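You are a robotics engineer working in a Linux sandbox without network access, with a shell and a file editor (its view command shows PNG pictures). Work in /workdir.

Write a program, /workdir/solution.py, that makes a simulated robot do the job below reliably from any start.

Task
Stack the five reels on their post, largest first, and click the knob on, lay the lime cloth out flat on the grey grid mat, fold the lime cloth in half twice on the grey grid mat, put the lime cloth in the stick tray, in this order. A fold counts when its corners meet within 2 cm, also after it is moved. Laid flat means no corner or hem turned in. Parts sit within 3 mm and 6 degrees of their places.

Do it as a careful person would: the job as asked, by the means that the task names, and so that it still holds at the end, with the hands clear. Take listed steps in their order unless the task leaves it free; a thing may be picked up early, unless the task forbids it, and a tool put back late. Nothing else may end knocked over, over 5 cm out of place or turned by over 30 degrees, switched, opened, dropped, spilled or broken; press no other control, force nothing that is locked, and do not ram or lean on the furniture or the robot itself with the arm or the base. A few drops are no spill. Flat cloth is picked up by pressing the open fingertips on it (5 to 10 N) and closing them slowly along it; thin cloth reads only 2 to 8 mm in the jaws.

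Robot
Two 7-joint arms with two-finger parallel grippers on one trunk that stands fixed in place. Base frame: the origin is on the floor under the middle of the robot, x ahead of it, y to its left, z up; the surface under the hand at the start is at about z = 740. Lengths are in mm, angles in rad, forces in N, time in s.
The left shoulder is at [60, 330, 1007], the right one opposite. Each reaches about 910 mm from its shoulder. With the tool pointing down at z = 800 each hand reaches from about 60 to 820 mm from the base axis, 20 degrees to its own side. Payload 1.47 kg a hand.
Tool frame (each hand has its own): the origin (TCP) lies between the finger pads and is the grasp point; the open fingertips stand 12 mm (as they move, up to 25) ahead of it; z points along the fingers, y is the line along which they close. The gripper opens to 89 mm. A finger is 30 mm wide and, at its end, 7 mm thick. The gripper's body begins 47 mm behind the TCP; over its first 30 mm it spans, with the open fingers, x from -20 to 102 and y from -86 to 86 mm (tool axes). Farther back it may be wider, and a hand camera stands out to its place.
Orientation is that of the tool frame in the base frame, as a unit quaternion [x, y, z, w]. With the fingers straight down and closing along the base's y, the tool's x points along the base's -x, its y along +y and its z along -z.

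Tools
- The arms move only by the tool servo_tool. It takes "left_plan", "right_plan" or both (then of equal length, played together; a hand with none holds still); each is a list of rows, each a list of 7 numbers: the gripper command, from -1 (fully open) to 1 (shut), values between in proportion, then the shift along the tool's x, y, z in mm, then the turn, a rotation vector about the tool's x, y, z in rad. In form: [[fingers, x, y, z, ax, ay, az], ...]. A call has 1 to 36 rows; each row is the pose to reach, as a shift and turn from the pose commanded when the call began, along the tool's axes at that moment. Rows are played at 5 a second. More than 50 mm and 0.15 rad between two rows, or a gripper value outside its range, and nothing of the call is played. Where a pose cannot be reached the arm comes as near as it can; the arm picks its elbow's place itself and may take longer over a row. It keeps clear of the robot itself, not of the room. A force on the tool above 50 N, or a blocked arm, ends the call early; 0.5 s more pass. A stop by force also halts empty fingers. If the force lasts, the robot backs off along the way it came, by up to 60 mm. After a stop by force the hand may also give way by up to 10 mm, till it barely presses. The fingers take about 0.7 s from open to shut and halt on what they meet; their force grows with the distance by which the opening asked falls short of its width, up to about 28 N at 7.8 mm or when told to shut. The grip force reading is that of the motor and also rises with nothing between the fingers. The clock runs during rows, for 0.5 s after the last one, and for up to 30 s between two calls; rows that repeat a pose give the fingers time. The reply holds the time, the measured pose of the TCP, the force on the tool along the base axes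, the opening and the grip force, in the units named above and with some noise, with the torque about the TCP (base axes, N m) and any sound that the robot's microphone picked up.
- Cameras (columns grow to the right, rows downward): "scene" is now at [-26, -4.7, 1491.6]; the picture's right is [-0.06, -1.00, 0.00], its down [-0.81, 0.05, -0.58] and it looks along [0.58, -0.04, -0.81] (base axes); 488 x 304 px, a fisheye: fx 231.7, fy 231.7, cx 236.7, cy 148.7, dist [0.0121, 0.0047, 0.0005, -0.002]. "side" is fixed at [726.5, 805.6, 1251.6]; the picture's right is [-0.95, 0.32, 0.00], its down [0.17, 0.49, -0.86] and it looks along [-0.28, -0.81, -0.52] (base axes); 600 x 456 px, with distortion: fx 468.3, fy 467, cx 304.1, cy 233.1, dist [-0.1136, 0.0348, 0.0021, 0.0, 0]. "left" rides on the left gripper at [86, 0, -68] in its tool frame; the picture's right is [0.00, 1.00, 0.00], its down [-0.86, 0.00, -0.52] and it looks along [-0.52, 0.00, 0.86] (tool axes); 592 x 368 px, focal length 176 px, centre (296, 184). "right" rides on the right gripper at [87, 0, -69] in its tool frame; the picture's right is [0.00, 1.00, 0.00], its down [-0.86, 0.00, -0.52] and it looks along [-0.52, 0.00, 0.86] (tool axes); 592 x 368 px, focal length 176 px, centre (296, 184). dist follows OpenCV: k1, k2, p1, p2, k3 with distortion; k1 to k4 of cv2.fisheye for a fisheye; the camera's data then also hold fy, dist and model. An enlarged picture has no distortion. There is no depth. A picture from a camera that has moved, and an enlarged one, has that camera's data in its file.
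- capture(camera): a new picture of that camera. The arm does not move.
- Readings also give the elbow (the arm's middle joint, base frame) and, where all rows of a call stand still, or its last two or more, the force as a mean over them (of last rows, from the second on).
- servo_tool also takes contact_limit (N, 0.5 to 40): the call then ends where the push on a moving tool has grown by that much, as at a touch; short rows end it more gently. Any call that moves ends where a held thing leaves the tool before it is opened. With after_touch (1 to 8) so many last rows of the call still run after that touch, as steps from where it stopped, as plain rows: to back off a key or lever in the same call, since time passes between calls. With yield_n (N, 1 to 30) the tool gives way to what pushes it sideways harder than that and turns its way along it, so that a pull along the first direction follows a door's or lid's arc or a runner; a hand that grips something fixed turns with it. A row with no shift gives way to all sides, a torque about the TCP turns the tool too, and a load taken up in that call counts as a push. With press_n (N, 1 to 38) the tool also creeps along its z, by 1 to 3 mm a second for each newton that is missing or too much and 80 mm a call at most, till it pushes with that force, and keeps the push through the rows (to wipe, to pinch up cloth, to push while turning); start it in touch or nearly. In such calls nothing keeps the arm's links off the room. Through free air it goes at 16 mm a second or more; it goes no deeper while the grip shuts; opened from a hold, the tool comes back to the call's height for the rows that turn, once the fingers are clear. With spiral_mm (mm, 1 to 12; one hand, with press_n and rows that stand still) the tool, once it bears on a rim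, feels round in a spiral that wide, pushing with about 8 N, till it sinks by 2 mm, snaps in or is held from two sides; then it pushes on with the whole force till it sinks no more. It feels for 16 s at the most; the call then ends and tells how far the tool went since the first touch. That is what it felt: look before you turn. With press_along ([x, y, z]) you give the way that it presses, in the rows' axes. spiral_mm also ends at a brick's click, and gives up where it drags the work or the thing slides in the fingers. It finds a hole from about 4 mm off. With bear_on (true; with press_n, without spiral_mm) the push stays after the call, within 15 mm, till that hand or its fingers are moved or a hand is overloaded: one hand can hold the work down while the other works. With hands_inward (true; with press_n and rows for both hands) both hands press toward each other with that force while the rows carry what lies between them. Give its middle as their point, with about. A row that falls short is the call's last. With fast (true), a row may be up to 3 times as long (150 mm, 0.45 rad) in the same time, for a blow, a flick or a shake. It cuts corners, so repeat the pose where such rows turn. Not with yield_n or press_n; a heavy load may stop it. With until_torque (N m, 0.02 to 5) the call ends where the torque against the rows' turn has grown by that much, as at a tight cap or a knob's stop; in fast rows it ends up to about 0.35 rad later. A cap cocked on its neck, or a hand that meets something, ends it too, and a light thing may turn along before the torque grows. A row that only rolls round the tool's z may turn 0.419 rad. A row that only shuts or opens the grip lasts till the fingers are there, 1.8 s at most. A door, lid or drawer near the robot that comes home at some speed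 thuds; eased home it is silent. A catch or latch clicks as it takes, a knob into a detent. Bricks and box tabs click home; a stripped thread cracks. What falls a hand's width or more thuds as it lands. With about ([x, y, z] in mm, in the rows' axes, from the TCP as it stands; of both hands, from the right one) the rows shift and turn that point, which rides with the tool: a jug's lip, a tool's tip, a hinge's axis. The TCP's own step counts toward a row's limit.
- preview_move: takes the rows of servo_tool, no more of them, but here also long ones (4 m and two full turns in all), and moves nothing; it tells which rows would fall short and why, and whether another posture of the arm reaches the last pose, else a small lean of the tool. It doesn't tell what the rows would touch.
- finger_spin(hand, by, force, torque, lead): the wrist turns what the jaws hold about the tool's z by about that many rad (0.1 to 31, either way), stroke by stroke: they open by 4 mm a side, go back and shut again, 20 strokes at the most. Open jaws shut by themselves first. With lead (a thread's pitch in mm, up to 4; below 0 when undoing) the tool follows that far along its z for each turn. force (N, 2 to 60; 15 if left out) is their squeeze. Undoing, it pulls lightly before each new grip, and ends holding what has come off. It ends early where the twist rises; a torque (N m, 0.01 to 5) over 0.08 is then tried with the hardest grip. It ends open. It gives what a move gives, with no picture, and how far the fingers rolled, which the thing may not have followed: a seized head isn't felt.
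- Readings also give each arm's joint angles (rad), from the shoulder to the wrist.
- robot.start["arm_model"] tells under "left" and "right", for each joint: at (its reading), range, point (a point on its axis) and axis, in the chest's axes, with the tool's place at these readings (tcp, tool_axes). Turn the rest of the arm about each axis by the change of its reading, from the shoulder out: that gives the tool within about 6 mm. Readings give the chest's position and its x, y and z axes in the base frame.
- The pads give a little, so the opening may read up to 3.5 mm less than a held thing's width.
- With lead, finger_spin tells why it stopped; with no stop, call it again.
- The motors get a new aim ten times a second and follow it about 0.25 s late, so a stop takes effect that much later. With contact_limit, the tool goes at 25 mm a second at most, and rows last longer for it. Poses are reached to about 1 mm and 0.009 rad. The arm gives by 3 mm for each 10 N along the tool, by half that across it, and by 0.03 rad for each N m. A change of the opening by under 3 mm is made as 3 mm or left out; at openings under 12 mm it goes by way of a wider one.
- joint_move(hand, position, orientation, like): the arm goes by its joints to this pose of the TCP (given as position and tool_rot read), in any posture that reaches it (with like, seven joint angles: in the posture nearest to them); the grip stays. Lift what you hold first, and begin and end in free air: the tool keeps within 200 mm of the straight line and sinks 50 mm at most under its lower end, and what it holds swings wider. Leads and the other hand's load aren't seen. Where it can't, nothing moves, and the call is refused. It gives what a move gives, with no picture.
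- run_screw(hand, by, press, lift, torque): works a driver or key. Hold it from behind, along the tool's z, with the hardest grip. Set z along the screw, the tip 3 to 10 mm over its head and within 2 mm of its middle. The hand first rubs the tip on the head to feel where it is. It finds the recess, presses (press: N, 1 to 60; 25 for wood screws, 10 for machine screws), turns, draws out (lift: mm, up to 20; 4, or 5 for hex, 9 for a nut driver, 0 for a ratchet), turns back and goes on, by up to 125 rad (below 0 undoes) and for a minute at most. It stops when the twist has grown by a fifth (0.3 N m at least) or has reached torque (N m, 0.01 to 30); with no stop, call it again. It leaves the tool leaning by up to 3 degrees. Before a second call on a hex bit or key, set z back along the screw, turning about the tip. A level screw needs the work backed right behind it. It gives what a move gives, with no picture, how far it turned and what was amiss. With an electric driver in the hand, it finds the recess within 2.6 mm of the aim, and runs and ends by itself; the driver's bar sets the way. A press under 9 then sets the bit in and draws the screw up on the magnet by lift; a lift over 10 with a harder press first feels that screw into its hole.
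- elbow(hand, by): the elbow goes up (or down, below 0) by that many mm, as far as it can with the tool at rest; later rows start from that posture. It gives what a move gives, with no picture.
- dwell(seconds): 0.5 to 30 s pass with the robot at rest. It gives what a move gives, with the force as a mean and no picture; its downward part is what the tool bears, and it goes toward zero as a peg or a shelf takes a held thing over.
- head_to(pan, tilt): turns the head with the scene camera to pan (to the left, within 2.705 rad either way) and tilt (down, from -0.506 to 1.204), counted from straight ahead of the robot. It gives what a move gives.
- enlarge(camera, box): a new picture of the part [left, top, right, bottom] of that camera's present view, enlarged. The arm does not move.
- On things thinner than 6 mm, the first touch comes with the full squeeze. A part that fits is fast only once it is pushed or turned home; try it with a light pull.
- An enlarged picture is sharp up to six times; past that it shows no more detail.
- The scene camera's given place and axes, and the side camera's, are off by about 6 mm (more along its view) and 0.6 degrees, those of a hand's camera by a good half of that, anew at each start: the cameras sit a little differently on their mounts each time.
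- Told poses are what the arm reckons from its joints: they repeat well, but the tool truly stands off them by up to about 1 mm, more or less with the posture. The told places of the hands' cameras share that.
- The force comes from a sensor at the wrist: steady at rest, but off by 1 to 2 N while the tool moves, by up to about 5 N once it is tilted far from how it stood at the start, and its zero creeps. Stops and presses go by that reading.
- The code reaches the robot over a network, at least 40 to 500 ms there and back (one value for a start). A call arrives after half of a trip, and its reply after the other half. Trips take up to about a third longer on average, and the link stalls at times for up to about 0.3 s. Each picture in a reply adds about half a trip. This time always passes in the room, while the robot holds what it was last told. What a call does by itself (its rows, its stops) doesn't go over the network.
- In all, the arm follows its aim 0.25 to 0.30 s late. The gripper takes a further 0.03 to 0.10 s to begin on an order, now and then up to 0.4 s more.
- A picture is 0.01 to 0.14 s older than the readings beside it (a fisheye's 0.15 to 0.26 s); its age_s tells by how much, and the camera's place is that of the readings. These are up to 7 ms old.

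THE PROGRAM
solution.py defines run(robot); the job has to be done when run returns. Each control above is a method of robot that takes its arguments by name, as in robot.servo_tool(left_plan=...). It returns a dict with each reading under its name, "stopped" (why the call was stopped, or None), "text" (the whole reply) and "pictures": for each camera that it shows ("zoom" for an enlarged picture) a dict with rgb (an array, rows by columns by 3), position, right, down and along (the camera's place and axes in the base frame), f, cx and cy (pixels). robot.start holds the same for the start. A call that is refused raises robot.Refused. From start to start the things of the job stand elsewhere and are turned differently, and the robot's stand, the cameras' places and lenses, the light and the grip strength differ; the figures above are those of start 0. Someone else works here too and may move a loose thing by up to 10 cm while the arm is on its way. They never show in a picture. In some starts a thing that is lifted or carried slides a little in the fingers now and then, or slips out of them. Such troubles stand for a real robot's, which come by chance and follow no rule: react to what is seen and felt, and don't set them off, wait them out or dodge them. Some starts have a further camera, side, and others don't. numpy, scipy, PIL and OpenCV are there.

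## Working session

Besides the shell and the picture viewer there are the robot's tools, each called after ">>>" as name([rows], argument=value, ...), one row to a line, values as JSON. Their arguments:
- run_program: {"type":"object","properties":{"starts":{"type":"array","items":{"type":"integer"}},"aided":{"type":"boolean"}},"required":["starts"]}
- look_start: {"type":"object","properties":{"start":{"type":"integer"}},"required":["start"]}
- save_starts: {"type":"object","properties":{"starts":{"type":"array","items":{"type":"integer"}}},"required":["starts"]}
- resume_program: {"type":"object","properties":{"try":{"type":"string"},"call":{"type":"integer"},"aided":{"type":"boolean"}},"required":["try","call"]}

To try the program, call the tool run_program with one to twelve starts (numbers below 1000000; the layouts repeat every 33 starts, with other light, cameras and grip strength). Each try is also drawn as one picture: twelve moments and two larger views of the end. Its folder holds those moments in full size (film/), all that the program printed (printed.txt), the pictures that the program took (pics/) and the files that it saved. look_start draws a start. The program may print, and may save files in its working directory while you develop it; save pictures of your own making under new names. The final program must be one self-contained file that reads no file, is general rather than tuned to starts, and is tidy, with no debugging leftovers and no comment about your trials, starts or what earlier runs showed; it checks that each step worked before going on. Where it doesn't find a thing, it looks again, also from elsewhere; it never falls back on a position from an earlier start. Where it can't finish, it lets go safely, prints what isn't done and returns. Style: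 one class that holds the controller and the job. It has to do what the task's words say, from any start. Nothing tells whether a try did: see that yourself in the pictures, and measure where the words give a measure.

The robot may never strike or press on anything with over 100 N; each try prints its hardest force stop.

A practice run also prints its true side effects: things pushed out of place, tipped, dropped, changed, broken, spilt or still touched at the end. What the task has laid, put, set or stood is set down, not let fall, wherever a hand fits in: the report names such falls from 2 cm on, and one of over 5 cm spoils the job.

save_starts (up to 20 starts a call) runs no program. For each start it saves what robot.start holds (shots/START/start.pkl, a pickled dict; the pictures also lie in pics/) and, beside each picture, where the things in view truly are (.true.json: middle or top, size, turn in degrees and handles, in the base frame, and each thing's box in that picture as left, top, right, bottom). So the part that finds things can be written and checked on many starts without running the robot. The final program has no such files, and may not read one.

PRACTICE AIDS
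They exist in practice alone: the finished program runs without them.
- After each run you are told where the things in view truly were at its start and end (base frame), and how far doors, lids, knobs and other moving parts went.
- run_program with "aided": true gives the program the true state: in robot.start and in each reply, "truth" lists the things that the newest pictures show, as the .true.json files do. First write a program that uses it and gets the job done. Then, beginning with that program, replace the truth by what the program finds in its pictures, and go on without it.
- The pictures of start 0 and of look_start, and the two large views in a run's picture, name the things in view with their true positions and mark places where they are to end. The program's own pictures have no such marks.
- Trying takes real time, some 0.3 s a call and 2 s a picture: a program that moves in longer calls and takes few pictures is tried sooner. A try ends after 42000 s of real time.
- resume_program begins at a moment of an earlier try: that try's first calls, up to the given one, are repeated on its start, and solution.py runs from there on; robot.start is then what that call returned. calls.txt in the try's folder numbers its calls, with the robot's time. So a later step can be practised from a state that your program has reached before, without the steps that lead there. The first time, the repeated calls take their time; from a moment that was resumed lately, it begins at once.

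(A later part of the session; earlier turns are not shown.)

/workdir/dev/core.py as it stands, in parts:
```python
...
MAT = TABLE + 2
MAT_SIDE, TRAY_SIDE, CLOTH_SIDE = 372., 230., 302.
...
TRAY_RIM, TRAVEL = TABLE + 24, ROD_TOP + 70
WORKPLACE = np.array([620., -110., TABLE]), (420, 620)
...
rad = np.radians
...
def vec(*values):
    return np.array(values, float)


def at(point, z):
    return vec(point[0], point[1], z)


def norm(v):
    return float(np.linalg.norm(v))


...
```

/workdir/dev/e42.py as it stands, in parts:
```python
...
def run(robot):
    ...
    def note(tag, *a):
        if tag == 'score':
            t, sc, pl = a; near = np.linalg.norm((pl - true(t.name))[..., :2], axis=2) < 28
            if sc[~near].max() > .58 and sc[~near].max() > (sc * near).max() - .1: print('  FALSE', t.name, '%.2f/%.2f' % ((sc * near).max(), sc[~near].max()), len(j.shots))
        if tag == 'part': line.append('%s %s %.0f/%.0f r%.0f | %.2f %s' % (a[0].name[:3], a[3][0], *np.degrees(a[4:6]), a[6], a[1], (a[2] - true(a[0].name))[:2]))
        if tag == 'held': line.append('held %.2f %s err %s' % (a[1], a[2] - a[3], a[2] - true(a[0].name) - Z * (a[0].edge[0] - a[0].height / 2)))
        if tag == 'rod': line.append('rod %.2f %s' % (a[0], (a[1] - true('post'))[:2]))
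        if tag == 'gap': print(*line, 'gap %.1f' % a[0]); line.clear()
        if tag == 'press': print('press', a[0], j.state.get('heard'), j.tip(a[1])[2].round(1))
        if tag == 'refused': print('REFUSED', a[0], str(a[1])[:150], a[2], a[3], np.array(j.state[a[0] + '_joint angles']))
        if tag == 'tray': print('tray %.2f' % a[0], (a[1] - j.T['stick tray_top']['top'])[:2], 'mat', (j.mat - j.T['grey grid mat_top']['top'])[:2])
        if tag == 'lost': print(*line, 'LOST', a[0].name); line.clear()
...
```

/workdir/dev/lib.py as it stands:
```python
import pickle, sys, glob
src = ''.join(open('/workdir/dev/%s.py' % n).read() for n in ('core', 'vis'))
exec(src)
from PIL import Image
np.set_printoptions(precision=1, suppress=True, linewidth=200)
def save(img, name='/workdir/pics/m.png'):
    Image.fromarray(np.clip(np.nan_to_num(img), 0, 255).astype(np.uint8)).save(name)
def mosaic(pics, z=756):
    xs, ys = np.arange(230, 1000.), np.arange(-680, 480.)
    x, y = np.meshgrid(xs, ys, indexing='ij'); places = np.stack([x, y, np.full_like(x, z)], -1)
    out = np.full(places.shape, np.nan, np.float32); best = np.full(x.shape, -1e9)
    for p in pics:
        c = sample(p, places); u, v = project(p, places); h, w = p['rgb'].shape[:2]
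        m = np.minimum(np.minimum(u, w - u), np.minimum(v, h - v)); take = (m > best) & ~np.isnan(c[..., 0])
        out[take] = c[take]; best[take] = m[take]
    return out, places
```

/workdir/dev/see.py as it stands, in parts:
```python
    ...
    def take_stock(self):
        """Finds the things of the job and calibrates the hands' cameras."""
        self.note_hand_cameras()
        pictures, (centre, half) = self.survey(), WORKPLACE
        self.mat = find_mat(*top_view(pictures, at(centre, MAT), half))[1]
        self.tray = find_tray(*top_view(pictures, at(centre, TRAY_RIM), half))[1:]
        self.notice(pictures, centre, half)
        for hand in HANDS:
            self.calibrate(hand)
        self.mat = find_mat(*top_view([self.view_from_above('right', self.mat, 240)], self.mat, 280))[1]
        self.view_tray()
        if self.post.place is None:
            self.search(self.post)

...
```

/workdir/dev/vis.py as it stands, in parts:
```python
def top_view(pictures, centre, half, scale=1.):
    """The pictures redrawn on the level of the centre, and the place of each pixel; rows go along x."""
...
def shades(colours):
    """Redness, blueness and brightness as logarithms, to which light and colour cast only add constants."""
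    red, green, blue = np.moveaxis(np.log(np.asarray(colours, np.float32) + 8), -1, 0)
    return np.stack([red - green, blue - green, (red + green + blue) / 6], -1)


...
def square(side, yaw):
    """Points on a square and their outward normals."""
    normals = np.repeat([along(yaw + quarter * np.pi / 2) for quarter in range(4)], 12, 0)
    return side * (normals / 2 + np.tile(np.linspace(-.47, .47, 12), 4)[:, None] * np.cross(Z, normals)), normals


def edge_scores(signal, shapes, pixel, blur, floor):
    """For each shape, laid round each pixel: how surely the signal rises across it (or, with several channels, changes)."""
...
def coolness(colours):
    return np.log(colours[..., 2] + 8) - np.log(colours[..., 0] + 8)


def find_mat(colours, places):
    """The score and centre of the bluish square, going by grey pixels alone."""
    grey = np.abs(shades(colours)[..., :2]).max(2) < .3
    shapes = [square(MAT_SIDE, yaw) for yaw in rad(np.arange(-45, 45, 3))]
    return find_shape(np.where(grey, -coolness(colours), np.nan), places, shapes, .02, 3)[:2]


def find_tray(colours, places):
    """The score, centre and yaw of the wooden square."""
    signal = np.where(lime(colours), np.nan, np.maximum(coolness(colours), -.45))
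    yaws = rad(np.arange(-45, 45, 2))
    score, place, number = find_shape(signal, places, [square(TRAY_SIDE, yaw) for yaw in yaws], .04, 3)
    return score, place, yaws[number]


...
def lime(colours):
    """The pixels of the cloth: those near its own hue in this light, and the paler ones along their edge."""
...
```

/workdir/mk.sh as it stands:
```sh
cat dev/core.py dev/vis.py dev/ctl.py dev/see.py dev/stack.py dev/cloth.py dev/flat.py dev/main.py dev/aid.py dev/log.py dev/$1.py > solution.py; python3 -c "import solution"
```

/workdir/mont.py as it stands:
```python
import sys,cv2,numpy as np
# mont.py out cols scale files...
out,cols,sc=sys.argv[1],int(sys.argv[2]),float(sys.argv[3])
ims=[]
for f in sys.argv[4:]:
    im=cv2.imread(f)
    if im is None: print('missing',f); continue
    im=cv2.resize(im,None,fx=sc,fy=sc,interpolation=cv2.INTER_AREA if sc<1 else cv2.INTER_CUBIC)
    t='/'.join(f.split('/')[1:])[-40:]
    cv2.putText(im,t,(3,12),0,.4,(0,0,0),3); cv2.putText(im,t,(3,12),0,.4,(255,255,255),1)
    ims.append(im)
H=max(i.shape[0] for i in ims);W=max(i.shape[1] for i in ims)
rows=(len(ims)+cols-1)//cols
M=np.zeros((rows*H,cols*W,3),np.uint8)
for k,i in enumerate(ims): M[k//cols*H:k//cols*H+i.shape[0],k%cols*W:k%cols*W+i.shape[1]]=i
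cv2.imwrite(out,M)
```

>>> run_program(starts=[36,38,41,44], aided=true)

```text
start 36: the program ran to its end; ended at 563 s after 282 calls; force stops 0; side effects: none; picture: runs/062_start36/film.png
truly, at the start (base frame, mm): ribbon post middle [318.0, 161.0, 794.0], turned -91.0 degrees; purple satin reel middle [535.0, -385.0, 748.0], turned 10.0 degrees; orange satin reel middle [374.0, -50.0, 748.0], turned -8.0 degrees; red satin reel middle [377.0, -178.0, 748.0], turned 31.0 degrees; teal satin reel middle [489.0, 247.0, 748.0], turned -4.0 degrees; pink satin reel middle [544.0, -313.0, 748.0], turned 133.0 degrees; post knob middle [877.0, -278.0, 750.0], turned -114.0 degrees; lime cloth middle [628.0, -20.0, 742.0], its own corners [[460.0, 125.0, 743.0], [483.0, -176.0, 743.0], [786.0, -159.0, 743.0], [763.0, 142.0, 745.0]], 100% lying open; grey grid mat top [635.0, -55.0, 742.0], turned 90.0 degrees; stick tray top [666.0, 278.0, 744.0], turned -92.0 degrees; stick tray middle [666.0, 278.0, 752.0], turned -92.0 degrees; red tape gun middle [466.0, 594.0, 769.0], turned 10.0 degrees; shipping label middle [702.0, 575.0, 815.0], turned -90.0 degrees
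truly, at the end (base frame, mm): ribbon post middle [317.0, 161.0, 794.0], turned -91.0 degrees; purple satin reel middle [317.0, 161.0, 764.0], turned 72.0 degrees; orange satin reel middle [317.0, 161.0, 780.0], turned 40.0 degrees; red satin reel middle [317.0, 162.0, 796.0], turned 83.0 degrees; teal satin reel middle [317.0, 162.0, 812.0], turned -1.0 degrees; pink satin reel middle [318.0, 162.0, 828.0], turned -155.0 degrees; post knob middle [317.0, 161.0, 847.0], turned -50.0 degrees; lime cloth middle [657.0, 279.0, 748.0], its own corners [[734.0, 214.0, 748.0], [723.0, 196.0, 745.0], [725.0, 194.0, 746.0], [722.0, 213.0, 747.0]], 28% lying open; grey grid mat top [635.0, -55.0, 742.0], turned 90.0 degrees; stick tray top [666.0, 278.0, 744.0], turned -92.0 degrees; brown shipping carton right bottom flap middle [412.0, 785.0, 745.0], turned to -0.0 degrees (shut 90.0, open 0.0); red tape gun middle [466.0, 594.0, 769.0], turned 10.0 degrees; brown shipping carton back bottom flap middle [408.0, 820.0, 752.0], turned to 0.0 degrees (shut 90.0, open 0.0)
truly, parts that move: brown shipping carton right bottom flap turns from 90 (shut) to 0 (open) degrees: -0 at the start, -0 to -0 on the way, -0 at the end; brown shipping carton back bottom flap turns from 90 (shut) to 0 (open) degrees: 0 at the start, 0 to 0 on the way, 0 at the end; brown shipping carton right top flap turns from 90 (shut) to 0 (open) degrees: -0 at the start, -0 to -0 on the way, -0 at the end
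tray 0.56 [666. 279.]
pur r0/38 r13 0.85 held 0.86 [-1.5  1.8  1.2] rod 0.57 [-0.2  0. ] gap 1.4 seat 0.86 [ 0.4 -0.3]
ora l-45/30 r70 0.87 held 0.86 [0.1 0.1 0. ] rod 0.66 [-0.5 -0.8] gap 0.0 seat 0.87 [-0.3 -1.3]
red l-45/30 r193 0.88 held 0.88 [0.  0.8 0. ] rod 0.67 [ 0. -1.] gap -0.0 seat 0.89 [-0.1 -1.3]
tea r60/30 r19 0.86 held 0.86 [-0.8  0.7  0. ] rod 0.73 [ 0.2 -0.2] gap 0.0 seat 0.87 [0.7 0.2]
  stop: joint_move stopped (right hand): the held thing left the tool; the commanded pose is now th
pin r0/30 r295 0.72 LOST pink reel
pin l-60/30 r166 0.60 held 0.75 [1.5 0.9 4.4] rod 0.75 [-1.   0.2] gap 1.5 seat 0.74 [-1.6  0.2]
kno r15/38 r12 0.64 held 0.64 [-0.2  5.   0. ] rod 0.72 [ 0.2 -0.2] gap 2.6 p14 None 851.3 p26 snap 843.3 seat 0.53 [2.  1.8]
cloth 299 [305 298 304 303] yaw 4 [-11  33] open 1.00 top 746 gap 433
cloth 299 [304 297 303 302] yaw -0 [-15  19] open 1.00 top 746 gap 433
pack 153 [165 152 152 151] yaw 0 [  9 -50] open 0.28 top 768 gap 9
tray 0.60 [664. 280.]
stowed 154 [153 157 142 153] yaw -2 [-9 -4] open 0.28 top 762 gap 22

start 38: the program ran to its end; ended at 338 s after 215 calls; force stops 0; side effects: none; picture: runs/062_start38/film.png
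truly, at the start (base frame, mm): ribbon post middle [408.0, 219.0, 794.0], turned 77.0 degrees; purple satin reel middle [378.0, -79.0, 748.0], turned 126.0 degrees; orange satin reel middle [379.0, 120.0, 748.0], turned 167.0 degrees; red satin reel middle [580.0, -288.0, 748.0], turned 105.0 degrees; teal satin reel middle [470.0, 330.0, 748.0], turned 160.0 degrees; pink satin reel middle [663.0, -311.0, 748.0], turned -3.0 degrees; post knob middle [464.0, -327.0, 750.0], turned -172.0 degrees; lime cloth middle [646.0, -68.0, 742.0], its own corners [[439.0, 11.0, 743.0], [563.0, -264.0, 741.0], [842.0, -146.0, 742.0], [719.0, 130.0, 745.0]], 100% lying open; grey grid mat top [635.0, -55.0, 742.0], turned 90.0 degrees; stick tray top [662.0, 279.0, 744.0], turned -95.0 degrees; stick tray middle [662.0, 279.0, 752.0], turned -95.0 degrees
truly, at the end (base frame, mm): ribbon post middle [415.0, 224.0, 794.0], turned 74.0 degrees; purple satin reel middle [415.0, 225.0, 764.0], turned -169.0 degrees; orange satin reel middle [416.0, 225.0, 780.0], turned 161.0 degrees; red satin reel middle [415.0, 225.0, 796.0], turned 160.0 degrees; teal satin reel middle [415.0, 225.0, 812.0], turned -172.0 degrees; pink satin reel middle [663.0, -311.0, 748.0], turned -3.0 degrees; post knob middle [464.0, -327.0, 750.0], turned -172.0 degrees; lime cloth middle [646.0, -68.0, 742.0], its own corners [[439.0, 11.0, 743.0], [563.0, -264.0, 741.0], [842.0, -146.0, 742.0], [719.0, 130.0, 745.0]], 100% lying open; grey grid mat top [635.0, -55.0, 742.0], turned 90.0 degrees; stick tray top [662.0, 279.0, 744.0], turned -95.0 degrees; brown shipping carton right bottom flap middle [412.0, 785.0, 745.0], turned to -0.0 degrees (shut 90.0, open 0.0); red tape gun middle [466.0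, 594.0, 769.0], turned 10.0 degrees; brown shipping carton back bottom flap middle [408.0, 820.0, 752.0], turned to 0.0 degrees (shut 90.0, open 0.0)
truly, parts that move: brown shipping carton right bottom flap turns from 90 (shut) to 0 (open) degrees: -0 at the start, -0 to -0 on the way, -0 at the end; brown shipping carton back bottom flap turns from 90 (shut) to 0 (open) degrees: 0 at the start, 0 to 0 on the way, 0 at the end
tray 0.60 [663. 279.]
pur l-45/38 r101 0.84 held 0.86 [ 0.1 -0.3  1.2] rod 0.45 [-0.8 -0.5] gap 1.5 seat 0.80 [-0.1 -0.6]
ora r60/30 r36 0.65 held 0.85 [ 1.8 -0.3  3.4] rod 0.63 [ 0. -1.] gap 3.4 seat 0.52 [ 1.2 -1.1]
red r0/30 r53 0.77 held 0.84 [-0.  -3.9  4.5] rod 0.64 [ 0.2 -0.2] gap 63.5
held 0.84 [ 0.1 -0.1 -1.1] rod 0.65 [ 0.  -0.2] gap 62.4
held 0.85 [-0.3  0.6  1.1] rod 0.65 [ 0.  -0.2] gap 63.7
held 0.85 [ 0.6 -0.6 -1.1] rod 0.64 [ 0.  -0.2] gap 62.6
held 0.85 [0.2 0.6 1.1] rod 0.64 [0. 0.] gap 63.6
held 0.85 [-0.5  0.   0. ] rod 0.65 [0. 0.] gap 63.5
held 0.85 [-0.4 -0.1 -1.1] rod 0.64 [0. 0.] gap 2.9 seat 0.64 [ 0.7 -1.6]
tea r30/30 r17 0.80 held 0.85 [ 4.  -2.4  4.5] rod 0.67 [ 0.8 -0.2] gap 4.8 seat 0.74 [0.7 0.7]
pin r15/30 r104 0.09 ERR [('stack', 812), ('pick', 719), ('search', 634)]
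Stopped: the pink reel is not to be seen. Not done: put the pink reel on the post, put the knob on the post, lay the cloth out flat, fold it twice, put it in the tray.

start 41: the program ran to its end; ended at 390 s after 260 calls; force stops 0; side effects: none; picture: runs/062_start41/film.png
truly, at the start (base frame, mm): ribbon post middle [460.0, 185.0, 794.0], turned -73.0 degrees; purple satin reel middle [621.0, -325.0, 748.0], turned 4.0 degrees; orange satin reel middle [367.0, 30.0, 748.0], turned -27.0 degrees; red satin reel middle [489.0, -326.0, 748.0], turned -115.0 degrees; teal satin reel middle [468.0, 303.0, 748.0], turned 63.0 degrees; pink satin reel middle [399.0, -233.0, 748.0], turned -51.0 degrees; post knob middle [751.0, -301.0, 750.0], turned -149.0 degrees; lime cloth middle [650.0, -61.0, 742.0], its own corners [[507.0, 108.0, 743.0], [482.0, -193.0, 743.0], [784.0, -224.0, 743.0], [809.0, 78.0, 745.0]], 100% lying open; grey grid mat top [635.0, -55.0, 742.0], turned 90.0 degrees; stick tray top [675.0, 275.0, 744.0], turned -91.0 degrees; stick tray middle [675.0, 275.0, 752.0], turned -91.0 degrees
truly, at the end (base frame, mm): ribbon post middle [462.0, 187.0, 794.0], turned -74.0 degrees; purple satin reel middle [462.0, 187.0, 764.0], turned 55.0 degrees; orange satin reel middle [462.0, 186.0, 780.0], turned -20.0 degrees; red satin reel middle [462.0, 186.0, 796.0], turned -75.0 degrees; teal satin reel middle [462.0, 186.0, 812.0], turned 70.0 degrees; pink satin reel middle [462.0, 186.0, 828.0], turned -12.0 degrees; post knob middle [462.0, 187.0, 847.0], turned -102.0 degrees; lime cloth middle [672.0, 274.0, 748.0], its own corners [[745.0, 201.0, 748.0], [749.0, 204.0, 745.0], [749.0, 202.0, 746.0],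 [734.0, 203.0, 747.0]], 27% lying open; grey grid mat top [635.0, -55.0, 742.0], turned 90.0 degrees; stick tray top [675.0, 275.0, 744.0], turned -91.0 degrees; brown shipping carton right bottom flap middle [412.0, 785.0, 745.0], turned to -0.0 degrees (shut 90.0, open 0.0); red tape gun middle [466.0, 594.0, 769.0], turned 10.0 degrees; brown shipping carton back bottom flap middle [408.0, 820.0, 752.0], turned to 0.0 degrees (shut 90.0, open 0.0)
truly, parts that move: brown shipping carton right bottom flap turns from 90 (shut) to 0 (open) degrees: -0 at the start, -0 to -0 on the way, -0 at the end; brown shipping carton back bottom flap turns from 90 (shut) to 0 (open) degrees: 0 at the start, 0 to 0 on the way, 0 at the end; brown shipping carton right top flap turns from 90 (shut) to 0 (open) degrees: -0 at the start, -0 to -0 on the way, -0 at the end
tray 0.64 [675. 276.]
pur r0/38 r49 0.84 held 0.86 [-1.2  1.8  1.2] rod 0.62 [1. 0.] gap 1.1 seat 0.73 [ 1.9 -0.3]
ora r45/30 r120 0.83 held 0.86 [-1.2  1.3  1.1] rod 0.64 [ 0.2 -0.2] gap 0.9 seat 0.86 [0.7 0.2]
red l-60/30 r69 0.87 held 0.88 [ 0.6 -0.3  1.2] rod 0.67 [ 0.5 -0.8] gap 1.3 seat 0.88 [ 0.7 -1.3]
tea r45/30 r19 0.86 held 0.86 [-1.4  1.4  1.1] rod 0.70 [-0.2 -0.8] gap 1.1 seat 0.86 [ 0.2 -0.8]
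pin l-60/30 r296 0.63 held 0.74 [0.5 0.2 2.4] rod 0.75 [-0.2 -0.5] gap 2.4 seat 0.66 [-0.6 -0.3]
kno r0/30 r127 0.58 held 0.53 [0.  1.5 0. ] rod 0.70 [ 0.  -0.8] gap 3.5 p14 snap 849.3 seat 0.40 [1.  0.5]
cloth 299 [304 301 303 302] yaw -6 [17 -6] open 1.00 top 745 gap 432
cloth 298 [302 301 300 302] yaw 0 [-15  19] open 1.00 top 745 gap 431
pack 151 [163 144 154 153] yaw -1 [ 11 -50] open 0.26 top 769 gap 12
tray 0.63 [676. 277.]
stowed 152 [146 153 145 151] yaw 3 [-7 -5] open 0.27 top 765 gap 15

start 44: the program ran to its end; ended at 485 s after 258 calls; force stops 0; side effects: none; picture: runs/062_start44/film.png
truly, at the start (base frame, mm): ribbon post middle [400.0, -76.0, 794.0], turned -130.0 degrees; purple satin reel middle [562.0, -356.0, 748.0], turned -89.0 degrees; orange satin reel middle [384.0, 322.0, 748.0], turned -166.0 degrees; red satin reel middle [415.0, -263.0, 748.0], turned 116.0 degrees; teal satin reel middle [472.0, 186.0, 748.0], turned -130.0 degrees; pink satin reel middle [523.0, -429.0, 748.0], turned 137.0 degrees; post knob middle [574.0, -419.0, 750.0], turned -97.0 degrees; lime cloth middle [633.0, -75.0, 742.0], its own corners [[457.0, 61.0, 743.0], [497.0, -239.0, 743.0], [799.0, -205.0, 743.0], [759.0, 94.0, 745.0]], 100% lying open; grey grid mat top [635.0, -55.0, 742.0], turned 90.0 degrees; stick tray top [666.0, 280.0, 744.0], turned -87.0 degrees; stick tray middle [666.0, 280.0, 752.0], turned -87.0 degrees
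truly, at the end (base frame, mm): ribbon post middle [400.0, -76.0, 794.0], turned -130.0 degrees; purple satin reel middle [400.0, -76.0, 764.0], turned -1.0 degrees; orange satin reel middle [400.0, -75.0, 780.0], turned 170.0 degrees; red satin reel middle [400.0, -76.0, 796.0], turned 126.0 degrees; teal satin reel middle [400.0, -76.0, 812.0], turned -139.0 degrees; pink satin reel middle [400.0, -76.0, 828.0], turned 158.0 degrees; post knob middle [400.0, -76.0, 847.0], turned -30.0 degrees; lime cloth middle [665.0, 270.0, 747.0], its own corners [[754.0, 209.0, 748.0], [744.0, 212.0, 745.0], [746.0, 209.0, 746.0], [739.0, 205.0, 746.0]], 27% lying open; grey grid mat top [635.0, -55.0, 742.0], turned 90.0 degrees; stick tray top [666.0, 280.0, 744.0], turned -87.0 degrees; brown shipping carton right bottom flap middle [412.0, 785.0, 745.0], turned to -0.0 degrees (shut 90.0, open 0.0); red tape gun middle [466.0, 594.0, 769.0], turned 10.0 degrees; brown shipping carton back bottom flap middle [408.0, 820.0, 752.0], turned to 0.0 degrees (shut 90.0, open 0.0)
truly, parts that move: brown shipping carton right bottom flap turns from 90 (shut) to 0 (open) degrees: -0 at the start, -0 to -0 on the way, -0 at the end; brown shipping carton back bottom flap turns from 90 (shut) to 0 (open) degrees: 0 at the start, 0 to 0 on the way, 0 at the end; brown shipping carton right top flap turns from 90 (shut) to 0 (open) degrees: -0 at the start, -0 to -0 on the way, -0 at the end
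tray 0.62 [666. 282.]
pur r-30/38 r16 0.84 held 0.85 [-0.1 -1.8  0. ] rod 0.53 [-0.8 -0.5] gap 0.4 seat 0.81 [-1.6 -0.5]
ora r60/30 r78 0.85 held 0.86 [ 0.9 -0.2  1.2] rod 0.67 [-0.5 -0.2] gap 1.2 seat 0.86 [-0.6 -0.3]
red l-60/30 r64 0.85 held 0.87 [-0.5  0.5 -1.3] rod 0.69 [-0.8 -0.2] gap -0.9 seat 0.86 [-0.1 -0.5]
tea r45/30 r31 0.84 held 0.86 [ 0.7 -0.8  0. ] rod 0.70 [-0.8 -0.2] gap 0.0 seat 0.86 [-0.1 -0.3]
pin r15/30 r14 0.65 held 0.73 [ 0.6 -1.1  2.3] rod 0.73 [-0.8  0. ] gap 2.6 seat 0.69 [-0.8  0.5]
kno r-15/30 r263 0.52 held 0.55 [-0.8 -0.8  0. ] rod 0.69 [-0.8 -0.2] gap 3.3 p14 snap 845.9 seat 0.39 [ 0.2 -0.5]
cloth 299 [304 300 303 302] yaw 7 [ -2 -20] open 1.00 top 745 gap 433
cloth 298 [303 300 301 303] yaw 0 [-15  17] open 1.00 top 745 gap 432
pack 152 [160 146 154 154] yaw -3 [ 13 -73] open 0.27 top 775 gap 16
tray 0.62 [667. 280.]
stowed 151 [156 145 152 149] yaw 8 [-3 -7] open 0.27 top 769 gap 16
```

```bash
cd /workdir && cat > /tmp/k.py <<'E'
exec(open('/workdir/dev/lib.py').read())
S=pickle.load(open('runs/062_start38/shots.pkl','rb'))
print([(i,s['tag'],s['cam'][0]) for i,s in enumerate(S)])
idx=[i for i,s in enumerate(S) if s['cam']=='right' and s['tag']==150][:6]+[i for i,s in enumerate(S) if s['cam']=='right' and s['tag']==45][:5]+[[i for i,s in enumerate(S) if s['cam']=='right' and s['tag']==45][-1]]
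ims=[cv2.resize(S[i]['pic']['rgb'],(360,260)) for i in idx]
save(np.vstack([np.hstack(ims[i:i+4]) for i in range(0,len(ims),4)]))
E
python3 /tmp/k.py | cut -c1-600
```

```text
[(0, 260, 's'), (1, 260, 's'), (2, 260, 's'), (3, 260, 's'), (4, 260, 's'), (5, 260, 's'), (6, 150, 'l'), (7, 150, 'l'), (8, 150, 'l'), (9, 150, 'l'), (10, 150, 'l'), (11, 150, 'l'), (12, 150, 'r'), (13, 150, 'r'), (14, 150, 'r'), (15, 150, 'r'), (16, 150, 'r'), (17, 150, 'r'), (18, 240, 'r'), (19, 220, 'l'), (20, 130, 'l'), (21, 45, 'l'), (22, 150, 'l'), (23, 45, 'l'), (24, 30, 'l'), (25, 45, 'l'), (26, 45, 'l'), (27, 130, 'r'), (28, 45, 'r'), (29, 150, 'r'), (30, 45, 'r'), (31, 30, 'r'), (32, 45, 'r'), (33, 45, 'r'), (34, 130, 'r'), (35, 45, 'r'), (36, 150, 'r'), (37, 45, 'r'), (38, 30, 'r')
```

View /workdir/pics/m.png

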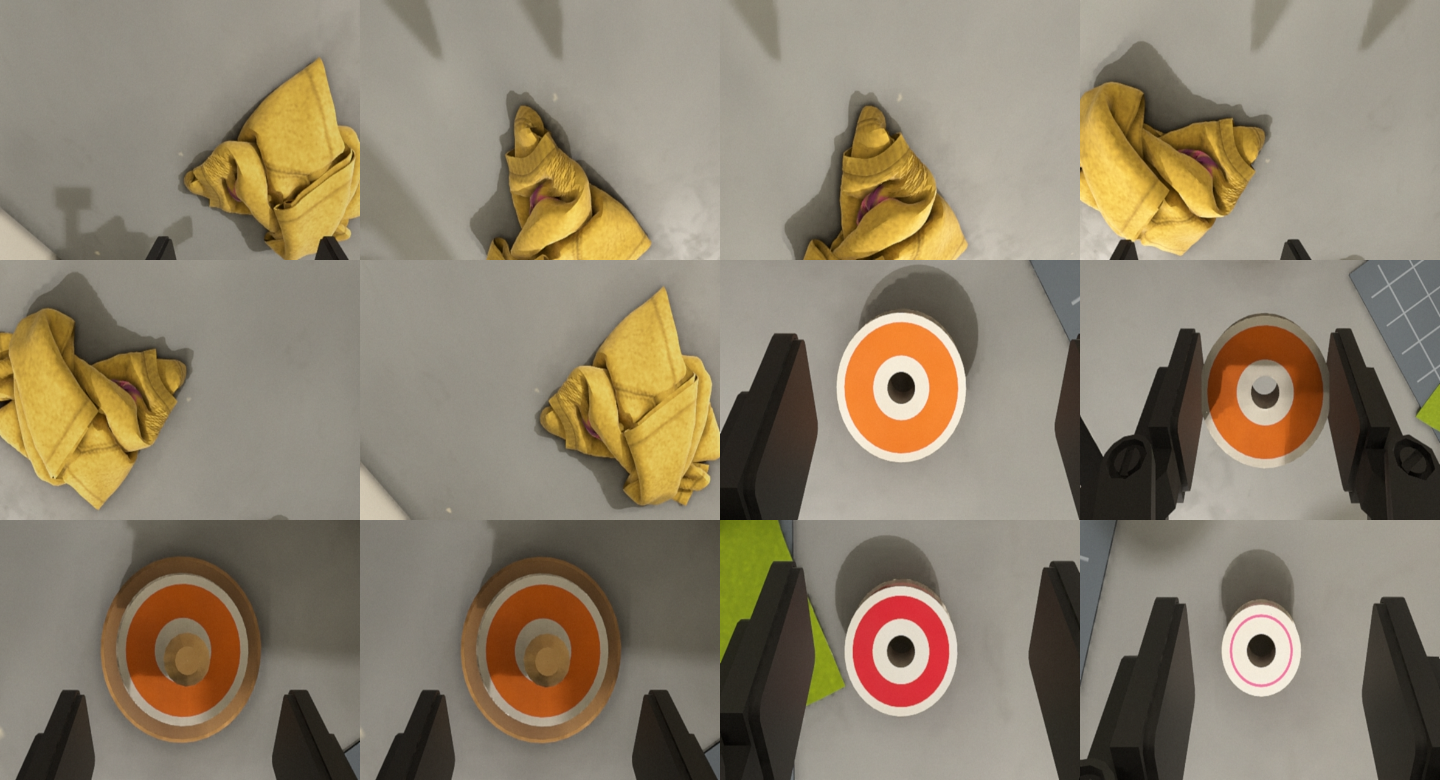

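```bash
cd /workdir && cat > /tmp/k.py <<'E'
exec(open('/workdir/dev/lib.py').read())
S=pickle.load(open('runs/062_start38/shots.pkl','rb'))
c,p=top_view([s['pic'] for s in S[:6]],at(WORKPLACE[0],MAT),WORKPLACE[1]); print(find_mat(c,p))
g=np.nan_to_num(128+600*coolness(c)); save(np.vstack([c[::-2,::-2],np.repeat(g[::-2,::-2,None],3,2)]))
for f in sorted(glob.glob('runs/058_*/shots.pkl')+glob.glob('runs/06[12]_*/shots.pkl')):
    S=pickle.load(open(f,'rb')); sv=[s for s in S if s['tag'] in ('survey',260)][:6]; T=sv[-1]['T']
    sc,pl=find_mat(*top_view([s['pic'] for s in sv],at(WORKPLACE[0],MAT),WORKPLACE[1])); print(f[5:16],'%.2f'%sc,(pl-T['grey grid mat_top']['top'])[:2],end=' | ')
E
python3 /tmp/k.py
```

```text
(np.float32(0.29784787), array([ 839., -607.,  742.]))
058_start1/ 0.43 [-18.   1.] | 058_start16 0.46 [ 7. 14.] | 058_start2/ 0.41 [ 9. -6.] | 058_start22 0.46 [4. 5.] | 058_start23 0.46 [-6. 19.] | 058_start30 0.47 [0. 1.] | 058_start4/ 0.38 [0. 1.] | 058_start6/ 0.41 [-3.  6.] | 058_start7/ 0.54 [18. 12.] | 061_start14 0.54 [  4. -15.] | 061_start20 0.30 [6. 2.] | 061_start22 0.47 [4. 5.] | 061_start28 0.35 [3. 2.] | 061_start31 0.40 [ -5. -12.] | 062_start36 0.41 [ 6. -9.] | 062_start38 0.30 [ 204. -552.] | 062_start41 0.53 [ 3. -9.] | 062_start44 0.44 [18. -3.] | 
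```

View /workdir/pics/m.png

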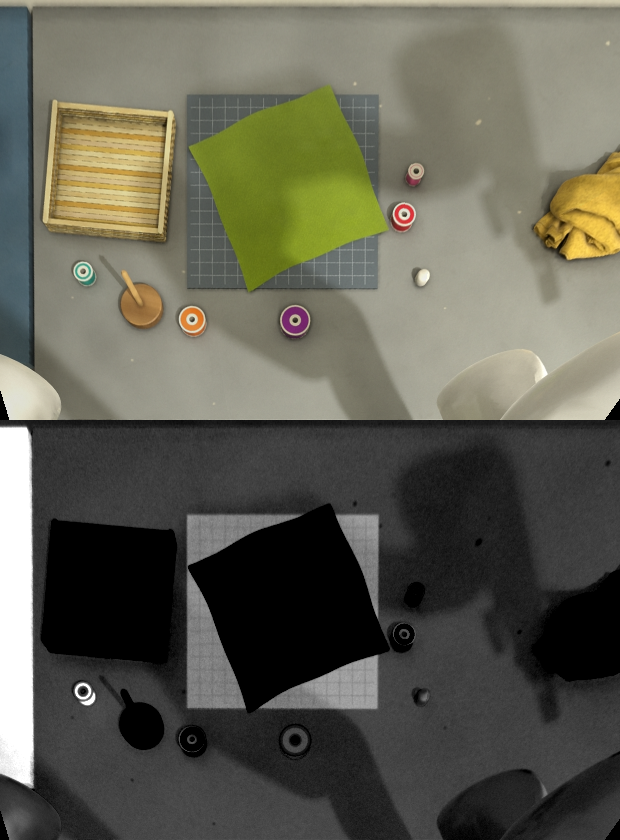

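```bash
cd /workdir && python3 - <<'E'
s=open('dev/vis.py').read()
old=s[s.index("def find_mat("):s.index("def find_tray(")]
new='''def find_mat(colours, places):
    """The centre of the square that holds the most bluish grey and the least of the table's grey."""
    grey = np.abs(shades(colours)[..., :2]).max(2) < .35
    bluer = coolness(colours) - np.percentile(coolness(colours)[grey], 30)
    score = ndimage.uniform_filter(np.where(grey, np.clip(bluer / .1 - 1, -1, 1), 0), int(MAT_SIDE), mode='constant')
    return places.reshape(-1, 3)[score.argmax()]


'''
s=s.replace(old,new)
open('dev/vis.py','w').write(s)
s=open('dev/see.py').read()
s=s.replace("at(centre, MAT), half))[1]","at(centre, MAT), half))").replace("self.mat, 280))[1]","self.mat, 280))")
open('dev/see.py','w').write(s)
E
cat > /tmp/k.py <<'E'
exec(open('/workdir/dev/lib.py').read())
for f in sorted(glob.glob('runs/058_*/shots.pkl')+glob.glob('runs/06[12]_*/shots.pkl')):
    S=pickle.load(open(f,'rb')); sv=[s for s in S if s['tag'] in ('survey',260)][:6]; T=sv[-1]['T']; m=vec(*T['grey grid mat_top']['top'])
    pl=find_mat(*top_view([s['pic'] for s in sv],at(WORKPLACE[0],MAT),WORKPLACE[1]))
    h=[(find_mat(*top_view([s['pic']],m,280))-m)[:2] for s in S if s['tag'] in (240,'look')][:1]
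    c,p=top_view([s['pic'] for s in sv],at(WORKPLACE[0],TRAY_RIM),WORKPLACE[1]); out=[]
    for step in (3,5):
        sig=np.where(lime(c), np.nan, np.maximum(coolness(c), -.45)); sig=ndimage.convolve(sig[...,None], np.ones((step, step, 1)) / step ** 2)[::step, ::step]
        sc=edge_scores(sig,[square(TRAY_SIDE,y) for y in rad(np.arange(-45,45,2))],step,1.5,.04).max(0); near=np.linalg.norm((p[::step,::step]-T['stick tray_top']['top'])[...,:2],axis=2)<60
        out.append('%.2f/%.2f'%(sc[near].max(),sc[~near].max()))
    print(f[5:16],(pl-m)[:2],*h,*out)
E
python3 /tmp/k.py; python3 mont.py pics/m.png 3 1 runs/062_start{36,41,44}/v03_pack.png runs/062_start{36,41,44}/v04_stowed.png
```

```text
058_start1/ [141. 664.] [1. 2.] 0.53/0.26 0.54/0.29
058_start16 [ 8. 14.] [2. 1.] 0.44/0.28 0.53/0.31
058_start2/ [-111.  673.] [3. 0.] 0.47/0.29 0.52/0.29
058_start22 [-160.  688.] [3. 2.] 0.46/0.27 0.55/0.29
058_start23 [167. 664.] [2. 0.] 0.47/0.26 0.59/0.34
058_start30 [162. 664.] [ 1. -1.] 0.55/0.35 0.57/0.30
058_start4/ [174. 664.] [ 3. -1.] 0.45/0.27 0.46/0.29
058_start6/ [-2.  7.] [1. 0.] 0.37/0.21 0.44/0.22
058_start7/ [15. 10.] [1. 0.] 0.51/0.32 0.61/0.33
061_start14 [  3. -17.] [ 1. -2.] 0.51/0.32 0.61/0.32
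061_start20 [-128.  614.] [3. 1.] 0.49/0.36 0.58/0.39
061_start22 [-160.  688.] [3. 3.] 0.46/0.28 0.55/0.30
061_start28 [-93. 685.] [1. 0.] 0.43/0.29 0.44/0.29
061_start31 [-165.  661.] [0. 0.] 0.47/0.32 0.57/0.33
062_start36 [  6. -10.] [-1.  1.] 0.41/0.24 0.46/0.25
062_start38 [16. -3.] [ 8. -3.] 0.38/0.23 0.42/0.25
062_start41 [ 3. -8.] [0. 0.] 0.56/0.31 0.63/0.29
062_start44 [18. -1.] [ 2. -1.] 0.46/0.28 0.55/0.27
```

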